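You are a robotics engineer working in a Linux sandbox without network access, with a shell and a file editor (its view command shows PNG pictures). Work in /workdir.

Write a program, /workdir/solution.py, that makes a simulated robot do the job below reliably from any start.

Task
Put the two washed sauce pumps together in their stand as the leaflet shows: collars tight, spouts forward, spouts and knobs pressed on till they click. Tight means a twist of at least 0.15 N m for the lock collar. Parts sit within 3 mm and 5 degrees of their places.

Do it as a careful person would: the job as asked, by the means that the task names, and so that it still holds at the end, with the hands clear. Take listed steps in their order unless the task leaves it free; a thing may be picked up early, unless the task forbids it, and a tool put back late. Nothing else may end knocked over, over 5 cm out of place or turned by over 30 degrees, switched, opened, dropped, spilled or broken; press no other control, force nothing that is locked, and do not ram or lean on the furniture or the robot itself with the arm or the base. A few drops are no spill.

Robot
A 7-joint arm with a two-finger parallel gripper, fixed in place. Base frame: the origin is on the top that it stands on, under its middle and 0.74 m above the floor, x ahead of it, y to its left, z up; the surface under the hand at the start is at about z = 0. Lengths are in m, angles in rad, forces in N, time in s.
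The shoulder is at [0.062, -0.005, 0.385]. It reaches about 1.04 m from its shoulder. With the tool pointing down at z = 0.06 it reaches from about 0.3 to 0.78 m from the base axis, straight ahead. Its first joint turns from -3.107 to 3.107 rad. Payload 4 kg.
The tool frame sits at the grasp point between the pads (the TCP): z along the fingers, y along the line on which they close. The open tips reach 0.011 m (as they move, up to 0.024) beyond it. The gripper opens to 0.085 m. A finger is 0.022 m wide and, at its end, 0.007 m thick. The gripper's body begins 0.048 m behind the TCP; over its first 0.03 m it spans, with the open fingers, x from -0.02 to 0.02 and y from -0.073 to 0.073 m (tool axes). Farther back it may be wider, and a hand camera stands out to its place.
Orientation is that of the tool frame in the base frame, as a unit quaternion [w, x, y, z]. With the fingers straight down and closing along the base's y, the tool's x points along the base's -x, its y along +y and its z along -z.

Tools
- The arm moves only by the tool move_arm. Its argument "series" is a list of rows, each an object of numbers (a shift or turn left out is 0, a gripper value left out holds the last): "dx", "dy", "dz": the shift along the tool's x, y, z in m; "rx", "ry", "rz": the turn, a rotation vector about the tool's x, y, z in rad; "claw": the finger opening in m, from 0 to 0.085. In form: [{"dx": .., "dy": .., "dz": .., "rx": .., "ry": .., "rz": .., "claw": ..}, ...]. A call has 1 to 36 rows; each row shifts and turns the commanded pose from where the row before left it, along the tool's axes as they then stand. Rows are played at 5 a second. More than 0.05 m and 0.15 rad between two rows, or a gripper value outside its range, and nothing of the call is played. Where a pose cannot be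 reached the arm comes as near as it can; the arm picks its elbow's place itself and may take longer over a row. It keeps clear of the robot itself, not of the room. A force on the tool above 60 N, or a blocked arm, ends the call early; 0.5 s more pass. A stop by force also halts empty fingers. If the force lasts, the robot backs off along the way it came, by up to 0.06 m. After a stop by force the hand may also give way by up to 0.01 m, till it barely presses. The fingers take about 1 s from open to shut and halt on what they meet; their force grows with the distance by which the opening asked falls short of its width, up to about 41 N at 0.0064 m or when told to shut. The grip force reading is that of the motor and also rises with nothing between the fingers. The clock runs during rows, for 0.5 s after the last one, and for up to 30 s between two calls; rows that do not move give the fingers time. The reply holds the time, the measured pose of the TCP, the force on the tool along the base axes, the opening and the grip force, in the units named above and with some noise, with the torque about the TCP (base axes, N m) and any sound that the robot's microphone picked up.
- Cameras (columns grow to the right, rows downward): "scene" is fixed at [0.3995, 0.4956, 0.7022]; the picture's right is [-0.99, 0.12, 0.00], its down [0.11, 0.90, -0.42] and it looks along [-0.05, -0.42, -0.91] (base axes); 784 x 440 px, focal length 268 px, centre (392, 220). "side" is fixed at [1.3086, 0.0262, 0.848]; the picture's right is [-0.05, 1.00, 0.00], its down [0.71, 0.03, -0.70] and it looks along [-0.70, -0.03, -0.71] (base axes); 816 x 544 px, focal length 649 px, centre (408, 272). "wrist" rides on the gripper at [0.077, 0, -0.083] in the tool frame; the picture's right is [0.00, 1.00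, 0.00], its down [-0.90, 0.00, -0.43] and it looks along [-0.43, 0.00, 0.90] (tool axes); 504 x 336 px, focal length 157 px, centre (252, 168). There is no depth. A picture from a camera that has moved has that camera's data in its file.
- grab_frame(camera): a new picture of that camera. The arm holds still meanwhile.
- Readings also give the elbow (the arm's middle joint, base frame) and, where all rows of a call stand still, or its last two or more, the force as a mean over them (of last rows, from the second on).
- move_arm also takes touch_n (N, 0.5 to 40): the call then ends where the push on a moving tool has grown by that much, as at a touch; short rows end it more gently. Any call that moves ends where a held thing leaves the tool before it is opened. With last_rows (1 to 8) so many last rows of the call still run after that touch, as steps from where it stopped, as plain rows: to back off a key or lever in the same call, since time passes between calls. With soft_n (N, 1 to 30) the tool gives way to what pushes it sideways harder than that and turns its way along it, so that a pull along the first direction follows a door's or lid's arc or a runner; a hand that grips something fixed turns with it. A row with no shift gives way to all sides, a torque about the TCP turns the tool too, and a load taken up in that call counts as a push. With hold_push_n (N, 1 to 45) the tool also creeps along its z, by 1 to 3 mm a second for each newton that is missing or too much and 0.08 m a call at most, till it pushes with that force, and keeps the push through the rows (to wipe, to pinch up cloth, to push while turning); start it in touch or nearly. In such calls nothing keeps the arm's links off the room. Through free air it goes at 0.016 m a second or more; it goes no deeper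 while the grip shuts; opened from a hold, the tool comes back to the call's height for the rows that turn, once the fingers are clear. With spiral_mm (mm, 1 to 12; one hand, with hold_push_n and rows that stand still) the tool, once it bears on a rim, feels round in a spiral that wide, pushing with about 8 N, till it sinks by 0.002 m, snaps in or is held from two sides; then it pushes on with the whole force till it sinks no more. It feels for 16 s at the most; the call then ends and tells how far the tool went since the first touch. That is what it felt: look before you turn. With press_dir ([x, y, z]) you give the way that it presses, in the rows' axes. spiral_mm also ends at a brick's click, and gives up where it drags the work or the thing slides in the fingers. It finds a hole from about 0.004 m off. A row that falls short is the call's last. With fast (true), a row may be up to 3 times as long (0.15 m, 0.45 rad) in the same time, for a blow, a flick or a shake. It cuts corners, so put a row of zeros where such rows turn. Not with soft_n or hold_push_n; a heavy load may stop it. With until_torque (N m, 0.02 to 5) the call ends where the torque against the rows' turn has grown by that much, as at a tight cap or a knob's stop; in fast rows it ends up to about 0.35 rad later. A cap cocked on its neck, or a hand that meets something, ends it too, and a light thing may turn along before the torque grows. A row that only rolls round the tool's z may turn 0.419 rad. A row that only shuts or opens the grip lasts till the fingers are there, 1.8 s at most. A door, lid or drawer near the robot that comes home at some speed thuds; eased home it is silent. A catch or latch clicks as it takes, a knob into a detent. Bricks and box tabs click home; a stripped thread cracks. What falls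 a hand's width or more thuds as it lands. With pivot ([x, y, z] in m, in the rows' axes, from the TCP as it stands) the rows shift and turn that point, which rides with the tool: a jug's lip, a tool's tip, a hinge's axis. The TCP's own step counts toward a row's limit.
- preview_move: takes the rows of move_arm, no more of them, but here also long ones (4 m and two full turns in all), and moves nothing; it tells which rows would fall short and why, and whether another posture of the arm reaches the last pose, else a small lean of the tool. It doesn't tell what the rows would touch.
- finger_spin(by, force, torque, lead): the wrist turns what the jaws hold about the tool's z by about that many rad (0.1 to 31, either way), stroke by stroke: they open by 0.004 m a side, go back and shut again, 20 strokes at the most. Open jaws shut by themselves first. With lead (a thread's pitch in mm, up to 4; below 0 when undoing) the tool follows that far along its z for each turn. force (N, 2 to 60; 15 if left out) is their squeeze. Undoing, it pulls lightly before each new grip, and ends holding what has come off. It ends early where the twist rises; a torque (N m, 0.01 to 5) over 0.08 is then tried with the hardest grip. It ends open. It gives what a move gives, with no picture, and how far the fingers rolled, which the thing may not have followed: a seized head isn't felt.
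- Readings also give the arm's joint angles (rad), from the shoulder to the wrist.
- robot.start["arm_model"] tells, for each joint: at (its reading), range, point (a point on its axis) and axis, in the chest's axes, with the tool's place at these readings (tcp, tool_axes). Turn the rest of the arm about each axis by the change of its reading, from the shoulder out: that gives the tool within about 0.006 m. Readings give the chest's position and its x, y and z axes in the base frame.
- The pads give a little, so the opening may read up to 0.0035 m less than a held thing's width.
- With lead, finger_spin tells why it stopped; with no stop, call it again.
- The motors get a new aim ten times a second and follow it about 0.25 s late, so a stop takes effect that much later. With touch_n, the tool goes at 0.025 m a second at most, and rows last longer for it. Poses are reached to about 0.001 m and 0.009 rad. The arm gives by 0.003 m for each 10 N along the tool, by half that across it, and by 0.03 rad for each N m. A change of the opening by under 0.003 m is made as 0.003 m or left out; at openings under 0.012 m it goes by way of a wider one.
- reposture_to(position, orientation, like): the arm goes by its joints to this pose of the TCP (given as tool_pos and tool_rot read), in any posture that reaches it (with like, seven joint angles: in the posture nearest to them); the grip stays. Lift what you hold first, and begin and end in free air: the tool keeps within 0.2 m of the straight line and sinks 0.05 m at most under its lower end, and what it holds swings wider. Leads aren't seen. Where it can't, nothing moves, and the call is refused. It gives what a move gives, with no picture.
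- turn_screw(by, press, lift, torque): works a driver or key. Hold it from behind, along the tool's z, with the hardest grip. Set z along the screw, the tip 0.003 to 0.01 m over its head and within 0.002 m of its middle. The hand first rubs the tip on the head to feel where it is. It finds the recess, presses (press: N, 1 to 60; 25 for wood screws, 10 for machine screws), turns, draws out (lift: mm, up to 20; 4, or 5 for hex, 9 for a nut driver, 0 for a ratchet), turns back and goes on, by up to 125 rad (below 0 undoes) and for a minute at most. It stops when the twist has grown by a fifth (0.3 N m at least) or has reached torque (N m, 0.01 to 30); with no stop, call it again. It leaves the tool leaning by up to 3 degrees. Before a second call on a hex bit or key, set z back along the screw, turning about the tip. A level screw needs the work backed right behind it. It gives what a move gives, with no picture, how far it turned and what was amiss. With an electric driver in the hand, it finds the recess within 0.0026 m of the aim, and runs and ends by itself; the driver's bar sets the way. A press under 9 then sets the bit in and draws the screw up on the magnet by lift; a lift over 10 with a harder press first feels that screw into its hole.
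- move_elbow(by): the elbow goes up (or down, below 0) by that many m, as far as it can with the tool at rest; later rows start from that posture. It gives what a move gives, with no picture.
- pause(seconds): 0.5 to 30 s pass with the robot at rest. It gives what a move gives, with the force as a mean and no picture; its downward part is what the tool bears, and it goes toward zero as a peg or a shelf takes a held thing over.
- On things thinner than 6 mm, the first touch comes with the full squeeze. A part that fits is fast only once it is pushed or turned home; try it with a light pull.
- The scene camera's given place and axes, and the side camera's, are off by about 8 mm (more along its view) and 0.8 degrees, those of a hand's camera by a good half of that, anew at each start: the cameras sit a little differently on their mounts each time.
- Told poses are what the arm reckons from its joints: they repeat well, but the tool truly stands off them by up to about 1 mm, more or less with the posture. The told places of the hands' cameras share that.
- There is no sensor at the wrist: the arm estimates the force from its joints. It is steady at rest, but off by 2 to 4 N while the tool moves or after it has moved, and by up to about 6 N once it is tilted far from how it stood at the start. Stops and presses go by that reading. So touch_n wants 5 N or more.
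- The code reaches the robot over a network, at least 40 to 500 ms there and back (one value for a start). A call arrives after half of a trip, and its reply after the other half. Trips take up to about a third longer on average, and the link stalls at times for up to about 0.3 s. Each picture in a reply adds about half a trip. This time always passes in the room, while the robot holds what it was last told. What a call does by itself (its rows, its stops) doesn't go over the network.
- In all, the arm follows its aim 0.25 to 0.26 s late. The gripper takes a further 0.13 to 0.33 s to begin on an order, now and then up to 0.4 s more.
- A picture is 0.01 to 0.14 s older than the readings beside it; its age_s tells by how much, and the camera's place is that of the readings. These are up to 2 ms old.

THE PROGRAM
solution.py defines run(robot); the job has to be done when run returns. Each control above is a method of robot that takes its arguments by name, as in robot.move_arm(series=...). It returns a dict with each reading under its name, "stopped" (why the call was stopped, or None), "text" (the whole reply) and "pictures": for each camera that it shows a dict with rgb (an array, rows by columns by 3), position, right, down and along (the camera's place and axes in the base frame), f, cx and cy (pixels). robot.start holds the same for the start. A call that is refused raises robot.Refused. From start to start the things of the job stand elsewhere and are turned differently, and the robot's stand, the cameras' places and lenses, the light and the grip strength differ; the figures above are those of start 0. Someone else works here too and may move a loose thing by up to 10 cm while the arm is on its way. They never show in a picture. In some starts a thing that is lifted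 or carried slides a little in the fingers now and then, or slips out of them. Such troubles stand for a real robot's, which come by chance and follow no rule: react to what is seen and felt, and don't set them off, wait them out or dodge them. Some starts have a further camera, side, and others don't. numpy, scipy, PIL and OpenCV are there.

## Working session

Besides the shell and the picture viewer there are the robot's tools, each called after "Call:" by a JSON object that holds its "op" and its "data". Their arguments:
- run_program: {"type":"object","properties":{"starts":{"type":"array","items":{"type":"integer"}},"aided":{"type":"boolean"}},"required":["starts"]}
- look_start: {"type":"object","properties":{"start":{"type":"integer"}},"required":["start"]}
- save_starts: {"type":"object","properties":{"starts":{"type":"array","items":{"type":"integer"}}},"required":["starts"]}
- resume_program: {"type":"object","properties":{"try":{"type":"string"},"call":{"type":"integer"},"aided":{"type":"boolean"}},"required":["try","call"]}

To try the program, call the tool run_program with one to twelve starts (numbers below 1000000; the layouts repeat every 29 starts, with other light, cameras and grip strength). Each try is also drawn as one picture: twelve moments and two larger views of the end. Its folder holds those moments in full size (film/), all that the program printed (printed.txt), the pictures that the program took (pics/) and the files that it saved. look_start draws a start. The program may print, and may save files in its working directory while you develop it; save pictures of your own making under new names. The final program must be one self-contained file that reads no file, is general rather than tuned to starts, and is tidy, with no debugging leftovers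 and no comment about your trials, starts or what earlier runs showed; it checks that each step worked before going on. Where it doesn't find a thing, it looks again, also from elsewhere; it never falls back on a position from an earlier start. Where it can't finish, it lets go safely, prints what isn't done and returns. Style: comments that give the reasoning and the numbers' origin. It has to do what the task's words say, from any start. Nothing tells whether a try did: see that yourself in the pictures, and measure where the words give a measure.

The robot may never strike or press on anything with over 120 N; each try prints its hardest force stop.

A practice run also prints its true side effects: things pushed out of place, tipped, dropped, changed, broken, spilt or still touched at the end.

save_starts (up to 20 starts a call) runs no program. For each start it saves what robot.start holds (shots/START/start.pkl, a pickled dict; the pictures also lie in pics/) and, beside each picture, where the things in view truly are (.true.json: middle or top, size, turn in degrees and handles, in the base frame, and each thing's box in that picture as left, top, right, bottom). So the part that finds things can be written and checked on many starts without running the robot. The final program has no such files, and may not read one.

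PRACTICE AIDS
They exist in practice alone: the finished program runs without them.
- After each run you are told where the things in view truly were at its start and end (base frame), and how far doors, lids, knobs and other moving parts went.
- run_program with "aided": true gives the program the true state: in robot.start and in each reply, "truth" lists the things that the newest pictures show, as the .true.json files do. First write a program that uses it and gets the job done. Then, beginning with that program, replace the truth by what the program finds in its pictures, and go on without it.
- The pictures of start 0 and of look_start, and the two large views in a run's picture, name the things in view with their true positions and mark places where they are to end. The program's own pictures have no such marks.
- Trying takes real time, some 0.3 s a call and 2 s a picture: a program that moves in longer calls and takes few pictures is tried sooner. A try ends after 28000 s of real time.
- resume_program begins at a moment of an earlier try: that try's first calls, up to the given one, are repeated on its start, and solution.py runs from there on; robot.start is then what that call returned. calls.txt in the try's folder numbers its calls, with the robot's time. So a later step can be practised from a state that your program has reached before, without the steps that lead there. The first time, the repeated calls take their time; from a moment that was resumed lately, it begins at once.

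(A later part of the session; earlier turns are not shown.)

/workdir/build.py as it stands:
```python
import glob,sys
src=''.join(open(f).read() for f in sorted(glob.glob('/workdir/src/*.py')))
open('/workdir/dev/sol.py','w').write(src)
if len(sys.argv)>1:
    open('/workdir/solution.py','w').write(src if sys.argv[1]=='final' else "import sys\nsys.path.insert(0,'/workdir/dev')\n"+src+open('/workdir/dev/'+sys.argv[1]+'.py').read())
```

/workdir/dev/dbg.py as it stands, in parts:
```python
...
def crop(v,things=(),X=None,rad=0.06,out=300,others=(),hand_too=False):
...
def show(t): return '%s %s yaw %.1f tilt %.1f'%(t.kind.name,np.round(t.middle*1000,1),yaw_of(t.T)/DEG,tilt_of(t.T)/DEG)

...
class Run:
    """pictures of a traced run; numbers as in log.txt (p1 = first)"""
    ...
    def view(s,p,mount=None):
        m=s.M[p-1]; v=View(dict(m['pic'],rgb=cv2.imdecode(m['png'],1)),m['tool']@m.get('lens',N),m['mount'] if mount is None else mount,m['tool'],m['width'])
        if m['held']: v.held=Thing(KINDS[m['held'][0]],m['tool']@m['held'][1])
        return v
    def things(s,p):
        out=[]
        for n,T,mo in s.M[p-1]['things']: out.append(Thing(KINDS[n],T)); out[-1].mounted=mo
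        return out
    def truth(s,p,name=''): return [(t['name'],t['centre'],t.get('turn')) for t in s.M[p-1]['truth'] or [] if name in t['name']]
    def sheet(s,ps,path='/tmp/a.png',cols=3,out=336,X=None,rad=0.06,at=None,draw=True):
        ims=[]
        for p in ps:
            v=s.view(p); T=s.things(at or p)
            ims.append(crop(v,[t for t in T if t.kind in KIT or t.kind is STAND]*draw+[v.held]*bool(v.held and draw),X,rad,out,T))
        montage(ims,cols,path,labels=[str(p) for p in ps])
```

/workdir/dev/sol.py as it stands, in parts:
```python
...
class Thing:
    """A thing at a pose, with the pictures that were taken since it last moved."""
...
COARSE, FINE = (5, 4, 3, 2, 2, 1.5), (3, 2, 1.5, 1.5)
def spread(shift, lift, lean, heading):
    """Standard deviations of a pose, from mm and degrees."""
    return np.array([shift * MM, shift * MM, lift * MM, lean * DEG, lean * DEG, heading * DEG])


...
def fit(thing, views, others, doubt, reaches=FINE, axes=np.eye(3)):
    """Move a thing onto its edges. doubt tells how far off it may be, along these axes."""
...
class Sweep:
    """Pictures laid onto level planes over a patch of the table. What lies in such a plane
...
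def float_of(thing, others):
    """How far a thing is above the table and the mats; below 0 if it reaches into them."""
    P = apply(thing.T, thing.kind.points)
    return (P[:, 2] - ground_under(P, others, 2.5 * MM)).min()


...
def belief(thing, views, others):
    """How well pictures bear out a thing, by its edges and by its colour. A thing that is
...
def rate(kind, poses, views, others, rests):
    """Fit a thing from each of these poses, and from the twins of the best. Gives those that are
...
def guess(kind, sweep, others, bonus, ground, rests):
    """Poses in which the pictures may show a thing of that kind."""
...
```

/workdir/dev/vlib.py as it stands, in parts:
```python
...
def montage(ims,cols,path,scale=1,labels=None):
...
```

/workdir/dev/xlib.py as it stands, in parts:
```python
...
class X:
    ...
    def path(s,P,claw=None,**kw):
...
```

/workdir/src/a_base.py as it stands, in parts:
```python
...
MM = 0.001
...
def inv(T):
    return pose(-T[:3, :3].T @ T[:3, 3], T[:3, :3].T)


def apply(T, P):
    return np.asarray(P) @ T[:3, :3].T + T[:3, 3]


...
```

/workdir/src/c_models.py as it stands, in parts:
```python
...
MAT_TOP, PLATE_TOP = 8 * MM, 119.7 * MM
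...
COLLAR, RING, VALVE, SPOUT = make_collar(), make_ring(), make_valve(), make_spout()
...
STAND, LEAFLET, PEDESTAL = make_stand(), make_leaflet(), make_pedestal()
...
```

```bash
cd /workdir && cat dev/trace.py dev/dbg.py dev/t22.py
```

```text
import pickle,time,os,traceback
NAMES={'sauce jar':JAR,'pump cover':COVER,'valve ball':BALL,'pump plunger':PLUNGER,'lock collar':COLLAR,'portion ring':RING,'outlet valve':VALVE,'sauce spout':SPOUT,'ketchup knob':RED_KNOB,'mustard knob':YELLOW_KNOB}
G=dict(t=0,n=0,pic=0,t0=time.time(),truth=None,room=None,meta=[],depth=0)
LOG=open('log.txt','w',buffering=1); CALLS=open('moves.txt','w',buffering=1)
def log(*a): print('%4d %4.0f p%d'%(G['n'],G['t'],G['pic']),*a,file=LOG)
def mm(v): return '['+' '.join('%.1f'%x for x in np.asarray(v)*1000)+']'
def lean_(T): return np.arccos(np.clip(-T[2,2],-1,1))/DEG
def show(t):
    o='%s %s y%.0f t%.1f'%(t.kind.name,mm(t.middle),yaw_of(t.T)/DEG,tilt_of(t.T)/DEG)
    c=t.middle
    d=[c-np.array(x['centre']) for x in G['truth'] or [] if NAMES.get(x['name']) is t.kind]
    return o+(' err'+mm(min(d,key=norm)) if d and min(map(norm,d))<0.03 else '')
class Spy:
    def __init__(s,r): s.r=r; s.start=r.start; s.Refused=r.Refused
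    def __getattr__(s,n):
        def f(**k):
            G['n']+=1
            out=getattr(s.r,n)(**k)
            if 't' in out: G['t']=out['t']
            if n=='grab_frame':
                G['pic']+=1; G['truth']=out.get('truth'); room=G['room']
                G['meta'].append(dict(n=G['n'],pic={a:b for a,b in out['pictures']['wrist'].items() if a!='rgb'},png=cv2.imencode('.png',out['pictures']['wrist']['rgb'])[1],tool=room.arm.T,lens=room.arm.lens,width=room.arm.width,mount=room.arm.mount.copy(),truth=G['truth'],
                    things=[(t.kind.name,t.T,t.mounted) for t in room.others()],held=room.held and (room.held.kind.name,room.in_hand)))
            elif n!='preview_move':
                print(G['n'],'%.1f'%G['t'],n,len(k.get('series',())),{a:b for a,b in k.items() if a not in('series','press_dir')} or '',mm(out['tool_pos']),'F',np.round(out['force'],1).tolist(),'w%.1f'%(out['gripper_width']*1000),'e%.2f'%out['elbow'][2],out.get('heard') or '',(out['stopped'] or '')[:70],out.get('fingers rolled',''),file=CALLS)
                e=out['elbow']
                if e[2]<0.36 and e[2]<G.get('el',9)-0.03: log('ELBOW',mm(e),np.round(out['joint angles'],1))
                G['el']=min(e[2],G.get('el',9)) if e[2]<0.36 else 9
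                if out.get('heard'): log('HEARD',out['heard'])
            elif 'would fall short' in out: print(G['n'],'preview',str(out['would fall short'])[:200],file=CALLS)
            return out
        return f
def wrap_(owner,name,after=None,before=None):
    f=owner[name] if isinstance(owner,dict) else getattr(owner,name)
    def g(*a,**k):
        if before: before(*a,**k)
        try: r=f(*a,**k)
        except Trouble as e:
            if not getattr(e,'told',0): log('!!',name,e); e.told=1
            raise
        if after: after(r,*a,**k)
        return r
    owner.__setitem__(name,g) if isinstance(owner,dict) else setattr(owner,name,g)
g_=globals()
def pdesc(p,*a):
    if p is None: return log(' no plan')
    log(' plan %.1f w%.0f lean %.0f/%.0f open %.0f/%.0f -> %s%s'%(p.cost,p.hold[2]*1000,lean_(p.tool),lean_(p.place.T@inv(p.part)@p.tool),p.opening*1000,p.release*1000,p.place.host.kind.name,' rest t%.0f'%(tilt_of(p.place.T)/DEG) if p.place.onward else ''))
wrap_(g_,'inspect',lambda r,room,t:log(' seen',show(t),'b%.2f'%belief(t,t.views,room.others())))
wrap_(g_,'reach_for',pdesc)
def rdesc(w,start,goal,obs,width,load=None):
    if load and w and G['room'].held: z=[apply(T@load[1],load[0].points)[:,2].min() for T in w]; log(' way',len(w),'foot',[int(1000*z[int(k)]) for k in np.linspace(0,len(z)-1,min(9,len(z)))]) if max(z)>0.2 or len(w)>12 else 0
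    if w is None: log(' no way')
wrap_(g_,'route',rdesc)
wrap_(g_,'take',lambda r,room,t,p:log(' took',show(t),'moved',mm(t.middle-apply(p.part,t.kind.middle)),'w%.1f'%(room.arm.width*1000)))
def b_(room,view): G['ih']=room.in_hand
wrap_(g_,'measure_in_hand',lambda r,room,v:log(' inhand',show(room.held),'d',mm(apply(room.in_hand,room.held.kind.middle)-apply(G['ih'],room.held.kind.middle)),np.round(rotvec(room.in_hand[:3,:3]@G['ih'][:3,:3].T)/DEG,1),'s%.2f'%support(v.held,[v],room.others())[0]),b_)
wrap_(g_,'take_aim',lambda r,room,p:log(' aim mouth',mm((r[0]@room.in_hand-p.T)[:3,3]),'seat',mm((r[1]@room.in_hand-p.T)[:3,3])))
wrap_(g_,'work_in',lambda r,room,p,m,s:log(' short %.1f'%(r*1000),'off',mm((room.arm.T-s)[:2,3])))
wrap_(g_,'recover',None,lambda room,t:log('RECOVER',t))
wrap_(g_,'hunt',lambda r,room,k,h:log(' hunted',[show(t) for t in room.loose(k)]))
wrap_(g_,'make_room',None,lambda room,t:log('MAKE ROOM'))
wrap_(Pump,'measure',lambda r,p:log(' measured',*[show(p.parts[k])+' off'+mm(apply(inv(p.stand.T@p.bay),p.parts[k].T[:3,3])[:2]) for k in (COVER,) if k in p.parts]))
wrap_(Pump,'accept',None,lambda p,t,o:log(' accept',show(t),'rel',mm(apply(inv((p.parts.get(COVER) or p.parts.get(JAR) or p.stand).T@o),t.T[:3,3]))))
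wrap_(Pump,'collar_height',lambda r,*a:log(' collar high %.1f'%(r*1000)))
ALL={k.name:k for k in list(KIT)+[STAND,LEAFLET,PEDESTAL,JAR_MAT,PARTS_MAT,BLUE_MAT,SURROUNDINGS]}
class Pk(pickle.Pickler):
    def persistent_id(s,o): return ('k',o.name) if isinstance(o,Kind) else ('r',0) if isinstance(o,Spy) else ('v',0) if isinstance(o,View) else None
class Upk(pickle.Unpickler):
    def persistent_load(s,p): return ALL[p[1]] if p[0]=='k' else G['robot'] if p[0]=='r' else None
def dump(room,action,tries):
    if 'pumps' not in G: return
    name=getattr(action,'func',action).__name__+' '+' '.join(a.name for a in getattr(action,'args',()) if isinstance(a,Kind))
    log('==',name,'real %.0f'%(time.time()-G['t0']))
    os.makedirs('state',exist_ok=True)
    st=dict(things=[(id(t),t.kind,t.T,t.mounted,t.level) for t in room.things],mount=room.arm.mount,pumps=[(id(p.stand),p.bay,p.knob,{k:id(t) for k,t in p.parts.items()},p.offsets,p.done) for p in G['pumps']])
    Pk(open('state/%d.pkl'%G['n'],'wb')).dump(st)
wrap_(g_,'persevere',None,dump)
def before_asm(room,pumps): G['pumps']=pumps; log('survey',[k.name for k in missing_parts(room)],mm(room.arm.mount[:3]))
wrap_(g_,'assemble',None,before_asm)
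room_init=Room.__init__
def init(s,r): room_init(s,r); G['room']=s
Room.__init__=init
real_run=run
RESUME=None
def run(robot):
    robot=G['robot']=Spy(robot)
    try:
        if RESUME:
            st=Upk(open(RESUME,'rb')).load(); room=Room(robot); room.floor=0; room.arm.mount[:]=st['mount']; by={}
            for i,k,T,m,l in st['things']: by[i]=Thing(k,T); by[i].mounted,by[i].level=m,l
            room.things=list(by.values()); pumps=[]
            for s,bay,knob,parts,offs,done in st['pumps']:
                p=Pump(room,by[s],bay[1,3],knob); p.parts={k:by[i] for k,i in parts.items()}; p.offsets,p.done=offs,done; pumps.append(p)
            print(assemble(room,pumps))
        else: real_run(robot)
    except Exception: traceback.print_exc(file=LOG); raise
    finally: pickle.dump(G['meta'],open('meta.pkl','wb')); log('end real %.0f'%(time.time()-G['t0']))
from sol import *
from vlib import montage,truth,load_start
import pickle,glob,json
from PIL import Image
def crop(v,things=(),X=None,rad=0.06,out=300,others=(),hand_too=False):
    h_,w_=v.image.shape[:2]
    if X is None: s=out/h_; o0=np.zeros(2); size=(int(w_*s),out)
    else:
        u=v.project(np.array(X)); h=rad*v.f/max(apply(inv(v.T),X)[2],0.02); s=out/(2*h); o0=u-h; size=(out,out)
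    src=v.image*(0.5+0.5*v.clear()[...,None]) if hand_too else v.image
    im=cv2.warpAffine(src,np.array([[s,0,-o0[0]*s],[0,s,-o0[1]*s]]),size,flags=cv2.INTER_CUBIC).clip(0,255).astype(np.uint8)
    for t in things:
        for tr in traces(t,[v],others):
            tr.locate()
            for p in (tr.pixels-o0)*s: cv2.circle(im,(int(p[0]*16),int(p[1]*16)),12,(255,0,255),-1,cv2.LINE_AA,4)
    return im
def tpose(st): return pose(st['tool_pos'],Rotation.from_quat(np.roll(st['tool_rot'],-1)).as_matrix())
N=pose((0.077,0,-0.083),np.array([[0,1,0],[-0.9027,0,-0.4303],[-0.4303,0,0.9027]]).T)
def old_views(run,mount):
    S=pickle.load(open(f'/workdir/runs/{run}/shots.pkl','rb'))
    return [View(s['pictures']['wrist'],mount,tpose(s['state']),s['state']['gripper_width']) if 'wrist' in s['pictures'] else None for s in S],S
def show(t): return '%s %s yaw %.1f tilt %.1f'%(t.kind.name,np.round(t.middle*1000,1),yaw_of(t.T)/DEG,tilt_of(t.T)/DEG)

def survey_log(run,mount=None):
    """views of a Spy log"""
    s,l=pickle.load(open(f'/workdir/runs/{run}/log.pkl','rb'))
    mount=np.zeros(6) if mount is None else mount
    st=s; V=[]; tr=[]
    for n,k,o in l:
        if 'tool_pos' in o and n!='preview_move': st=o
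        if n=='grab_frame' and 'wrist' in o['pictures']:
            V.append(View(o['pictures']['wrist'],tpose(st)@N,mount,tpose(st),st['gripper_width'])); tr.append(o.get('truth'))
    return s,V,tr
KINDS={k.name:k for k in list(KIT)+[STAND,LEAFLET,PEDESTAL,JAR_MAT,PARTS_MAT,BLUE_MAT,SURROUNDINGS]}
def scene(st):
    return [Thing(KINDS[n],T) for n,T in pickle.load(open('/workdir/dev/scenes.pkl','rb'))[st]]
np.set_printoptions(suppress=True,linewidth=200)
class Run:
    """pictures of a traced run; numbers as in log.txt (p1 = first)"""
    def __init__(s,name): s.dir=glob.glob(f'/workdir/runs/{name}*')[0]; s.M=pickle.load(open(s.dir+'/meta.pkl','rb'))
    def view(s,p,mount=None):
        m=s.M[p-1]; v=View(dict(m['pic'],rgb=cv2.imdecode(m['png'],1)),m['tool']@m.get('lens',N),m['mount'] if mount is None else mount,m['tool'],m['width'])
        if m['held']: v.held=Thing(KINDS[m['held'][0]],m['tool']@m['held'][1])
        return v
    def things(s,p):
        out=[]
        for n,T,mo in s.M[p-1]['things']: out.append(Thing(KINDS[n],T)); out[-1].mounted=mo
        return out
    def truth(s,p,name=''): return [(t['name'],t['centre'],t.get('turn')) for t in s.M[p-1]['truth'] or [] if name in t['name']]
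    def sheet(s,ps,path='/tmp/a.png',cols=3,out=336,X=None,rad=0.06,at=None,draw=True):
        ims=[]
        for p in ps:
            v=s.view(p); T=s.things(at or p)
            ims.append(crop(v,[t for t in T if t.kind in KIT or t.kind is STAND]*draw+[v.held]*bool(v.held and draw),X,rad,out,T))
        montage(ims,cols,path,labels=[str(p) for p in ps])
from dbg import *
import re,time
def sightings(kindname='spout',runs=('020','021_start3','024','026_start124','026_start121')):
    out=[]
    for run in runs:
        R=Run(run)
        for l in open(R.dir+'/log.txt'):
            m=re.match(r' *\d+ +\d+ p(\d+) +(seen %s|!! inspect the %s)'%(kindname,kindname),l)
            if m and not (run=='026_start121' and int(m[1])>186):
                p=int(m[1]); T=R.things(p); V=[R.view(p-1),R.view(p)]
                sp=min([t for t in T if t.kind.name==kindname],key=lambda t:norm(V[1].project(t.middle)-V[1].centre))
                tr=[np.array(t[1]) for q in (p,p-1) for t in R.truth(q,kindname) if norm(np.array(t[1])-sp.middle)<0.04]
                out.append(('%s p%d'%(run[-3:],p),V,sp,[t for t in T if t is not sp],tr[0] if tr else None))
    return out
if __name__=='__main__':
  ims=[];lab=[]
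  for name,V,sp,others,tr in sightings():
    if tilt_of(sp.T)<1: print(name,'upright');continue
    a=Thing(SPOUT,sp.T); ra=refine(a,V,others); b=Thing(SPOUT,sp.T); t0=time.time()
    for _ in range(2): lay_down(b,others); fit(b,V,others,spread(6,0.1,0.1,10),COARSE)
    e=lambda t:np.round((t.middle-tr)*1000,1) if tr is not None else ''
    print(name,'free %.2f'%ra,e(a),np.round(a.T[2,:3],2),'laid %.2f'%belief(b,V,others),e(b),np.round(b.T[2,:3],2),'%.2fs'%(time.time()-t0),'yaw diff %.1f'%(gap(a.T,b.T)[1]/DEG))
    ims.append(crop(V[1],[b],b.middle,0.05,330,others)); lab.append(name)
  montage(ims[:12],4,'/tmp/a.png',labels=lab[:12])
```

```bash
cd /workdir && tail -60 runs/026_start124/log.txt; cat runs/026_start124/printed.txt | tail -30; ls runs/026_start124
```

```text
 878 1181 p139  aim mouth [0.0 0.0 0.0] seat [0.0 0.0 0.0]
 883 1186 p139  short -0.3 off [0.3 0.5]
 893 1194 p141  seen valve [702.0 115.0 19.0] y116 t0.0 err[0.0 0.0 0.0] b0.75
 895 1198 p141  plan 2.5 w14 lean 0/0 open 36/26 -> cover
 903 1208 p142  took valve [701.9 115.1 19.0] y116 t0.0 err[-0.0 0.1 0.0] moved [-0.1 0.1 0.0] w13.1
 903 1208 p142  way 19 foot [53, 53, 53, 63, 123, 143, 173, 173, 164]
 906 1212 p143  inhand valve [550.6 -42.2 174.1] y136 t0.6 err[-0.4 0.8 0.1] d [-0.4 -0.0 0.0] [-0.  -0.1 -0. ] s0.30
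 906 1212 p143  aim mouth [0.2 0.1 8.7] seat [0.2 0.1 -0.0]
 916 1222 p143  short -1.0 off [-0.1 0.1]
 927 1236 p145  measured cover [528.8 -19.4 81.9] y-45 t0.5 err[1.1 -0.3 0.9] off[2.0 0.7]
 927 1236 p145  accept valve [552.1 -42.5 131.4] y136 t0.4 err[0.1 0.5 0.4] rel [0.6 -0.1 -0.3]
 927 1236 p145 == mount spout real 1330
 935 1243 p147  seen spout [722.3 278.4 15.5] y-139 t107.5 err[3.6 8.4 5.8] b0.47
 937 1254 p147  plan 17.4 w30 lean 48/60 open 44/42 -> parts mat rest t0
 945 1264 p148  took spout [722.7 278.5 15.0] y-140 t107.5 err[3.9 8.6 5.5] moved [0.3 0.1 -0.4] w29.7
 945 1264 p148  way 34 foot [45, 42, 34, 30, 33, 43, 46, 49, 56]
 948 1271 p149  inhand spout [665.6 280.9 88.3] y43 t0.4 err[-2.8 -0.8 1.3] d [0.6 -0.2 -0.1] [-1.9  0.4  1.1] s0.46
 948 1271 p149  aim mouth [1.8 2.4 12.9] seat [1.8 2.4 -0.1]
 951 1274 p150  inhand spout [665.6 282.0 87.4] y42 t0.9 err[-1.7 -0.8 2.4] d [0.6 -0.2 0.2] [-2.3  1.   1.4] s0.45
 951 1274 p150  aim mouth [1.9 2.5 12.9] seat [1.9 2.5 -0.1]
 952 1275 p150 ELBOW [237.2 381.1 356.1] [ 1.2  1.6  1.   0.8 -0.   1.2 -1.9]
 955 1278 p150 ELBOW [235.0 382.0 355.8] [ 1.2  1.6  1.   0.8 -0.   1.2 -1.9]
 956 1280 p150  short 2.3 off [0.0 0.2]
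 966 1290 p152  seen spout [667.3 284.8 39.4] y45 t1.6 err[-2.4 -1.7 0.7] b0.55
 968 1294 p152  plan 0.3 w11 lean 2/0 open 33/23 -> cover
 976 1304 p153  took spout [667.5 284.6 39.6] y45 t2.2 err[-2.2 -2.1 1.0] moved [0.3 -0.2 0.2] w10.8
 976 1304 p153  way 37 foot [53, 53, 53, 53, 123, 158, 218, 218, 177]
 979 1309 p154  inhand spout [497.5 -127.3 209.7] y-45 t0.4 err[-2.0 2.2 -0.2] d [-0.1 -0.0 0.0] [ 0.  -0.2 -0.1] s0.40
 979 1309 p154  aim mouth [-0.5 0.6 21.0] seat [-0.5 0.6 0.0]
 984 1315 p154  short 0.0 off [0.7 0.3]
 987 1321 p154 HEARD snap
 998 1334 p156  measured cover [459.6 -88.3 81.7] y-45 t0.2 err[0.7 -0.3 0.8] off[1.8 1.1]
 998 1334 p156  accept spout [500.8 -130.4 137.6] y-47 t1.4 err[0.2 -1.0 -15.0] rel [3.6 -0.4 -15.9]
 998 1334 p156 == mount spout real 1472
1006 1343 p158 !! inspect the spout is no longer where it was
1006 1343 p158 RECOVER the spout is no longer where it was
1022 1360 p162  hunted ['spout [818.3 227.3 15.6] y91 t106.6']
1030 1369 p164 !! inspect the spout is no longer where it was
1030 1369 p164 RECOVER the spout is no longer where it was
1046 1384 p168  hunted ['spout [818.4 227.1 15.7] y92 t107.5']
1054 1394 p170  seen spout [819.4 226.4 15.6] y89 t104.2 b0.41
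1056 1402 p170  plan 21.6 w30 lean 16/14 open 52/42 -> jar mat rest t106
1064 1412 p171  took spout [819.7 226.2 15.5] y89 t104.2 moved [0.3 -0.2 -0.1] w29.9
1064 1412 p171  way 51 foot [44, 44, 44, 43, 42, 42, 42, 42, 43]
1067 1417 p172  inhand spout [391.8 -335.1 48.8] y107 t112.3 d [-3.2 0.0 1.7] [-0.4 -6.2 -0.2] s0.44
1067 1417 p172  aim mouth [0.0 0.0 0.0] seat [0.0 0.0 0.0]
1070 1420 p173  inhand spout [392.8 -334.0 55.6] y109 t110.4 d [-1.4 0.0 0.2] [ 1.9 -4.3  1.5] s0.40
1070 1420 p173  aim mouth [0.0 0.0 0.0] seat [0.0 0.0 0.0]
1075 1424 p173  short -2.7 off [0.7 -0.9]
1085 1433 p175 !! inspect the spout is no longer where it was
1085 1433 p175 RECOVER the spout is no longer where it was
1101 1449 p179  hunted ['spout [397.7 -334.2 18.7] y107 t108.7']
1109 1458 p181  seen spout [397.0 -335.0 17.9] y103 t109.5 b0.44
1111 1469 p181  plan 14.3 w30 lean 50/60 open 52/42 -> parts mat rest t0
1119 1478 p182  took spout [396.9 -335.1 17.2] y101 t109.3 moved [-0.2 -0.1 -0.7] w29.7
1119 1478 p182  way 53 foot [46, 53, 134, 192, 196, 196, 202, 187, 56]
1120 1480 p182 RECOVER the part slipped out of the fingers
1217 1582 p206 !! hunt no spout was found
1217 1582 p206 RECOVER no spout was found
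1219 1590 p206 end real 1722
Trying again, as the part slipped out of the fingers.
Trying again, as the spout is no longer where it was.
Trying again, as the spout is no longer where it was.
Trying again, as the spout is no longer where it was.
Trying again, as the part slipped out of the fingers.
Stopped, as no spout was found. Not done: spout in place (yellow knob pump), spout pressed on (yellow knob pump), centred at the end (red knob pump), centred at the end (yellow knob pump).
calls.txt
film
film.png
log.txt
meta.pkl
moves.txt
pics
printed.txt
solution.py
state
```

View /workdir/runs/026_start124/film.png

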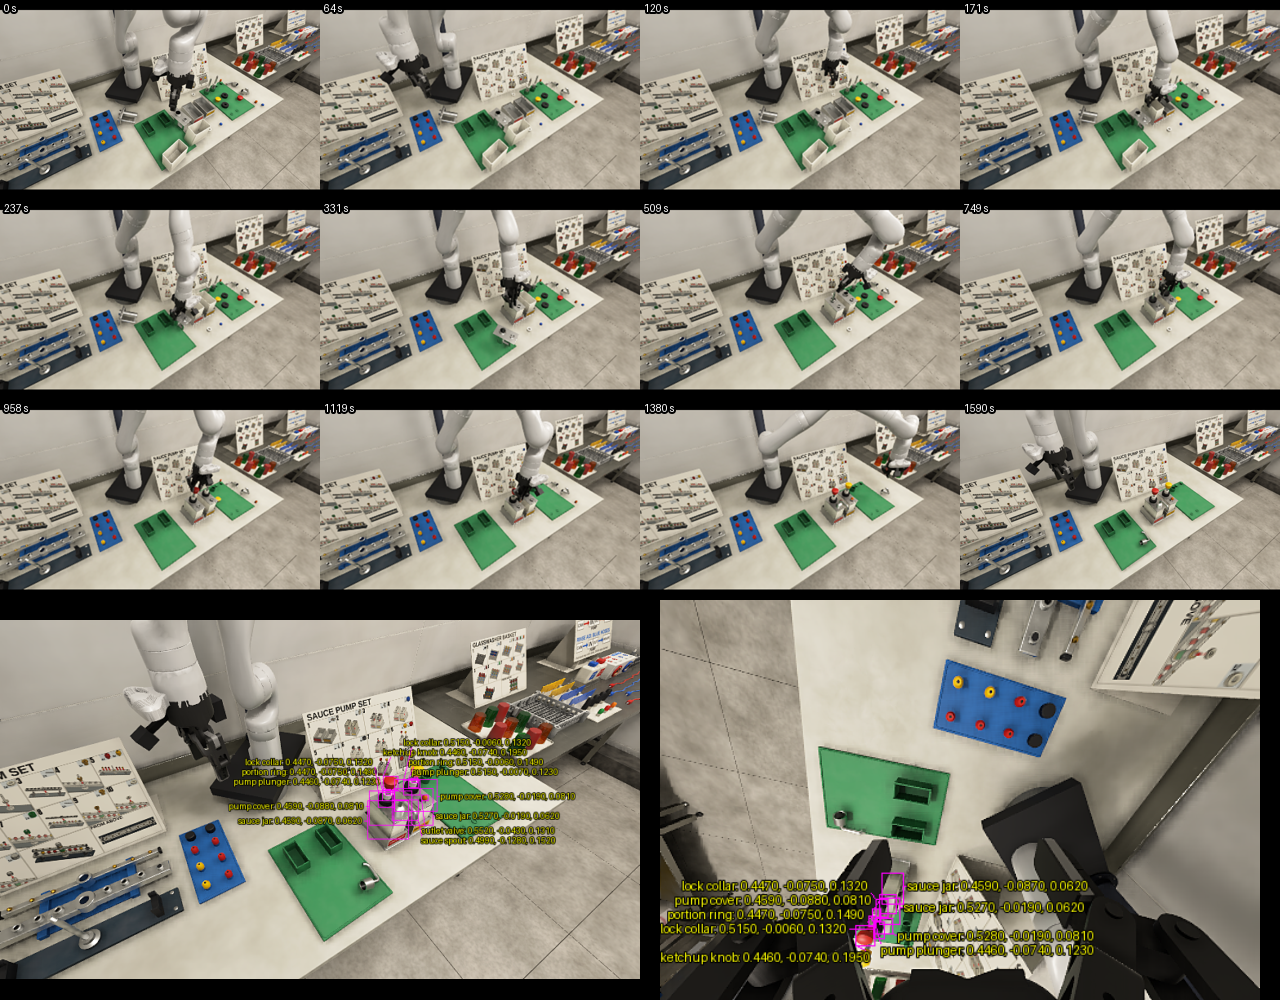

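```bash
cd /workdir && python3 build.py trace >/dev/null
cd dev && cat > /tmp/q.py <<'E'
import sys; sys.path.insert(0,'/workdir/dev')
from dbg import *
R=Run('026_start124')
for p in range(183,207):
    t=R.truth(p,'spout')
    if t: print(p,t)
X=np.array([0.47,-0.28,0.02])
R.sheet([183,184,185,186,187,188,189,190,191,195,196,200],X=X,rad=0.09,cols=4,out=330,draw=False)
E
python3 /tmp/q.py
```

```text
183 [('sauce spout', [0.499, -0.128, 0.152], None)]
184 [('sauce spout', [0.499, -0.128, 0.152], None)]
185 [('sauce spout', [0.499, -0.128, 0.152], None)]
186 [('sauce spout', [0.499, -0.128, 0.152], None)]
187 [('sauce spout', [0.499, -0.128, 0.152], None)]
188 [('sauce spout', [0.499, -0.128, 0.152], None)]
189 [('sauce spout', [0.499, -0.128, 0.152], None)]
190 [('sauce spout', [0.499, -0.128, 0.152], None)]
191 [('sauce spout', [0.499, -0.128, 0.152], None)]
192 [('sauce spout', [0.499, -0.128, 0.152], None)]
193 [('sauce spout', [0.499, -0.128, 0.152], None)]
194 [('sauce spout', [0.499, -0.128, 0.152], None)]
195 [('sauce spout', [0.499, -0.128, 0.152], None)]
196 [('sauce spout', [0.499, -0.128, 0.152], None)]
197 [('sauce spout', [0.499, -0.128, 0.152], None)]
198 [('sauce spout', [0.499, -0.128, 0.152], None)]
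199 [('sauce spout', [0.499, -0.128, 0.152], None)]
200 [('sauce spout', [0.499, -0.128, 0.152], None)]
201 [('sauce spout', [0.499, -0.128, 0.152], None)]
202 [('sauce spout', [0.499, -0.128, 0.152], None)]
203 [('sauce spout', [0.499, -0.128, 0.152], None)]
204 [('sauce spout', [0.499, -0.128, 0.152], None)]
205 [('sauce spout', [0.499, -0.128, 0.152], None)]
206 [('sauce spout', [0.499, -0.128, 0.152], None)]
```

View /tmp/a.png

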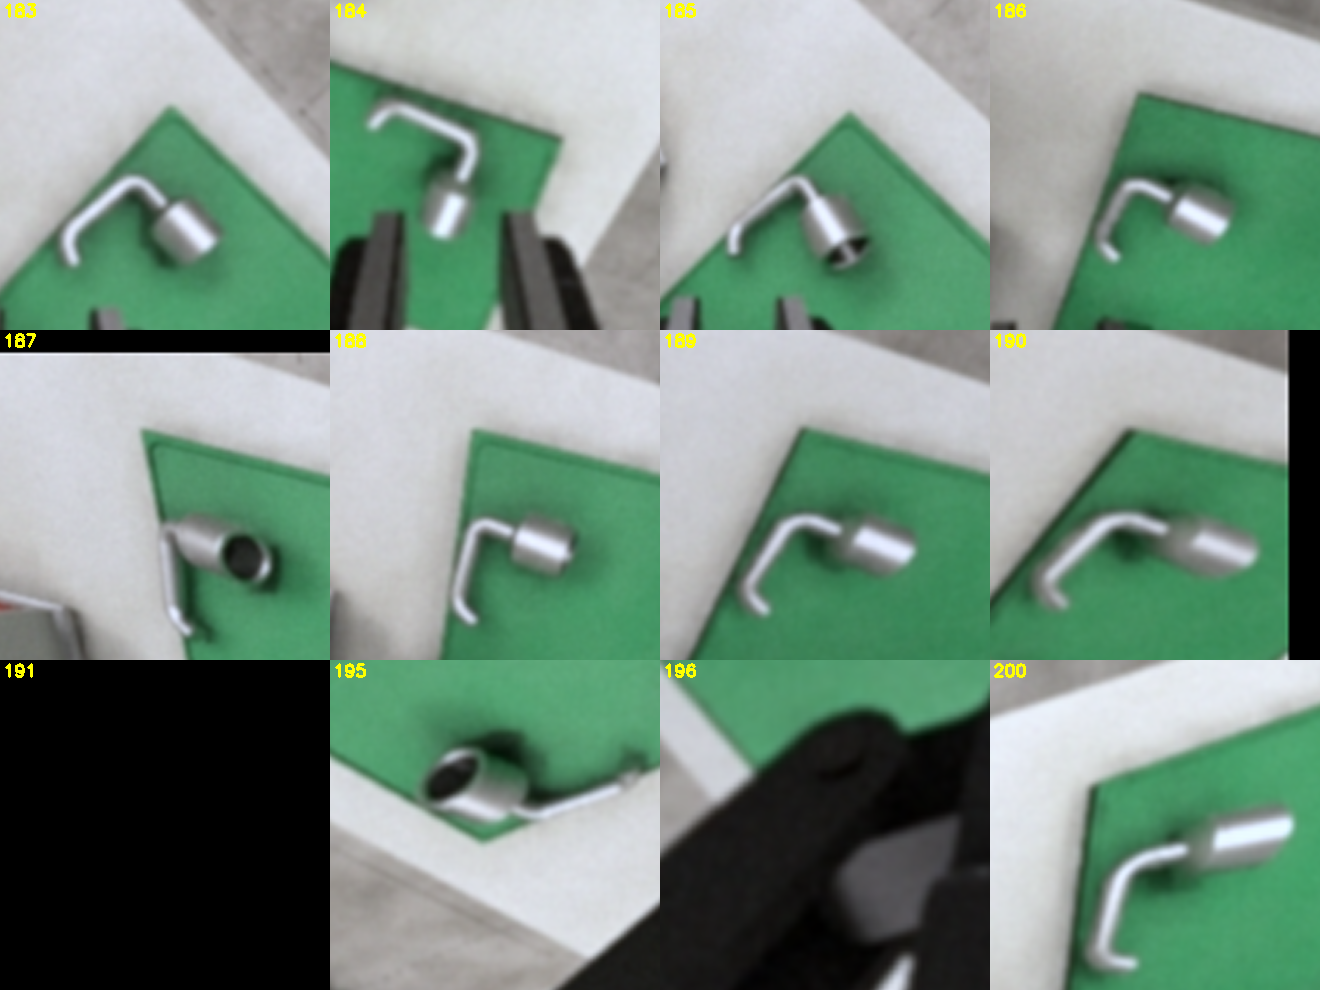

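```bash
cd /workdir/dev && cat > /tmp/q.py <<'E'
import sys,time; sys.path.insert(0,'/workdir/dev')
from dbg import *
R=Run('026_start124')
V=[R.view(p) for p in (183,184,185,186)]
V2=[R.view(p) for p in (183,184,185,186,187,188,189,190,195,200)]
others=R.things(186)
frame=[t for t in others if t.kind is STAND][0].T
X=np.array([0.47,-0.28,0.02]); c=apply(inv(frame),X)[:2]
sw=Sweep(V,frame,c-0.2,c+0.2,2*MM)
poses=guess(SPOUT,sw,others,0,MAT_TOP/2,SPOUT.rests)
for T in poses[:8]: print(show(Thing(SPOUT,T)))
res=rate(SPOUT,poses,V,others,SPOUT.rests)
for r,t in res[:6]: print('%.2f'%r,show(t),np.round(t.T[2,:3],2),'%.1f'%(float_of(t,others)*1000))
t=res[0][1]
for k in range(3):
    fit(t,V2,others,spread(6,6,20,10),COARSE); print(show(t),np.round(t.T[2,:3],2),belief(t,V2,others),belief(t,V,others),float_of(t,others)*1000)
ims=[crop(v,[t],t.middle,0.055,330,others) for v in V2]+[crop(v,[Thing(SPOUT,poses[0])],t.middle,0.055,330,others) for v in V[:2]]
montage(ims,4,'/tmp/a.png')
E
python3 /tmp/q.py
```

```text
spout [ 431.8 -261.6   17. ] yaw 126.6 tilt 106.2
spout [ 303.2 -166.8   17. ] yaw 138.0 tilt 106.2
spout [ 424.8 -257.3   17. ] yaw -45.0 tilt 106.2
spout [ 429.  -267.3   17. ] yaw -113.3 tilt 106.2
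spout [ 467.2 -294.1   17. ] yaw 35.1 tilt 106.2
spout [ 431.8 -332.3   17. ] yaw -147.6 tilt 106.2
spout [ 443.1 -298.4   17. ] yaw 52.2 tilt 106.2
spout [ 447.4 -308.3   17. ] yaw 35.1 tilt 106.2
0.38 spout [ 303.3 -166.3   21.8] yaw 149.6 tilt 110.9 [ 0.18  0.92 -0.36] -3.5
0.36 spout [ 433.6 -261.8   20.6] yaw 125.7 tilt 106.8 [-0.02  0.96 -0.29] -0.1
0.26 spout [ 424.3 -257.4   17.6] yaw -40.8 tilt 109.0 [-0.02 -0.95 -0.33] -4.2
0.25 spout [ 427.9 -267.6   16.9] yaw -118.2 tilt 107.3 [ 0.02 -0.95 -0.3 ] -4.3
0.24 spout [ 467.2 -297.    13.7] yaw 33.2 tilt 108.2 [-0.02  0.95 -0.31] -6.6
0.23 spout [ 432.3 -332.3   16.8] yaw -141.6 tilt 101.7 [-0.09 -0.98 -0.2 ] -3.3
spout [ 302.8 -165.7   23.5] yaw 153.4 tilt 110.2 [ 0.21  0.91 -0.35] 0.3591779517053022 0.36516855980023855 -2.1712657686971775
spout [ 304.  -166.1   24.6] yaw 154.5 tilt 109.8 [ 0.23  0.91 -0.34] 0.3565055857758584 0.3593119359351776 -1.4843838713709776
spout [ 305.5 -166.7   26. ] yaw 158.6 tilt 110.0 [ 0.3   0.89 -0.34] 0.3486531135951755 0.3617068687396826 -1.5322370197743371
```

View /tmp/a.png

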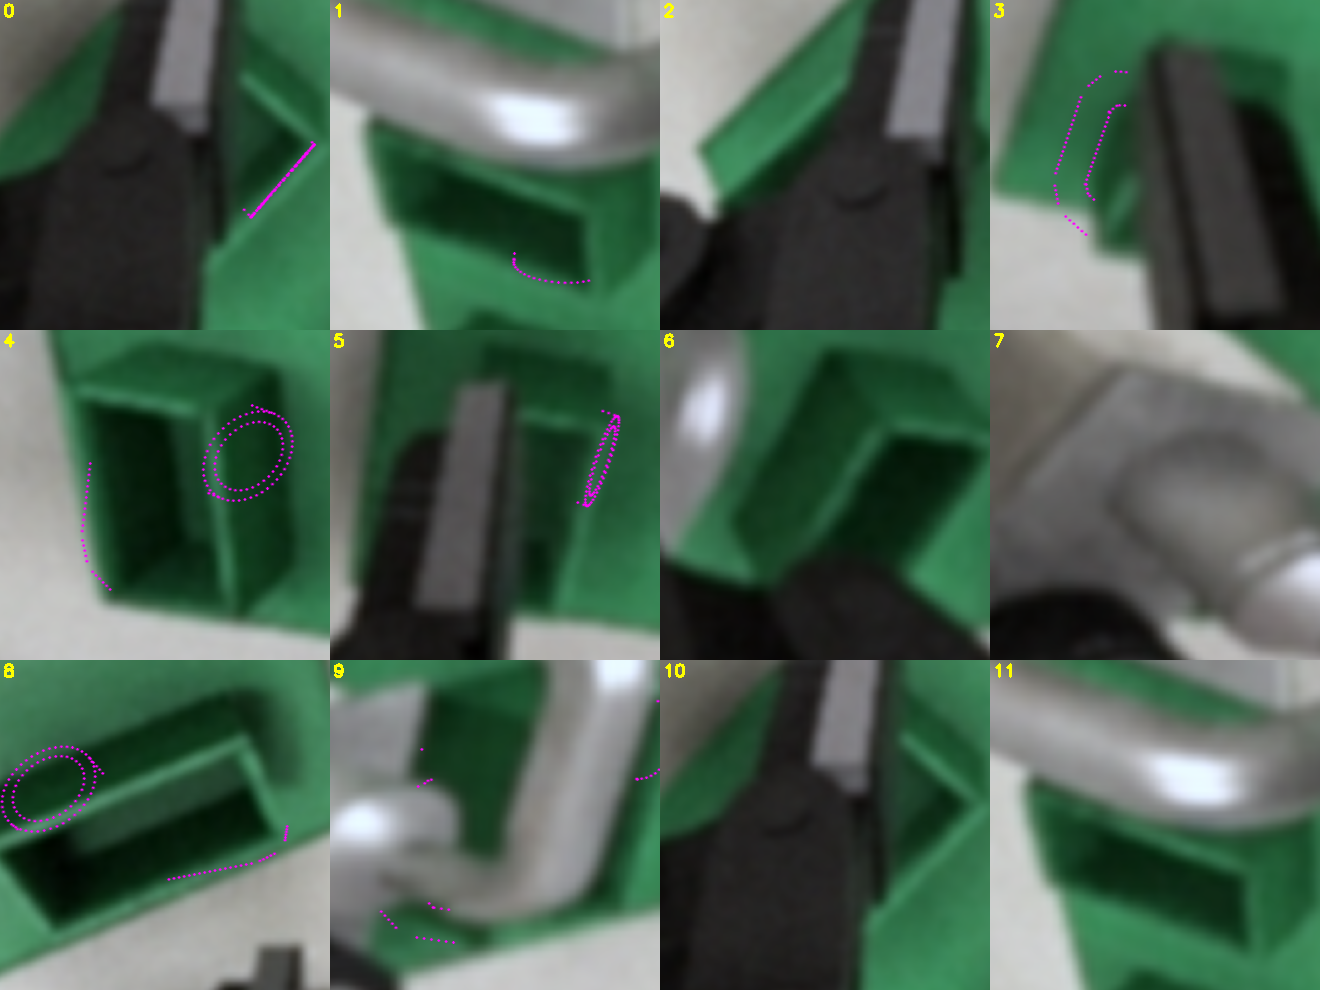

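```bash
cd /workdir/dev && cat >> /tmp/q.py <<'E'
t=res[1][1]
for k in range(2):
    fit(t,V2,others,spread(6,6,20,10),COARSE); print(show(t),np.round(t.T[2,:3],2),belief(t,V2,others),belief(t,V,others),float_of(t,others)*1000)
ims=[crop(v,[t],t.middle,0.055,330,others) for v in V2]
montage(ims,4,'/tmp/a.png')
E
python3 /tmp/q.py | tail -2
```

```text
spout [ 434.2 -261.2   21.8] yaw 127.8 tilt 106.9 [ 0.02  0.96 -0.29] 0.3694531515864993 0.3532783438527692 0.449785163065642
spout [ 434.5 -261.1   22.3] yaw 128.3 tilt 106.1 [ 0.03  0.96 -0.28] 0.3683673169773595 0.3562150413657384 0.5531342796027267
```

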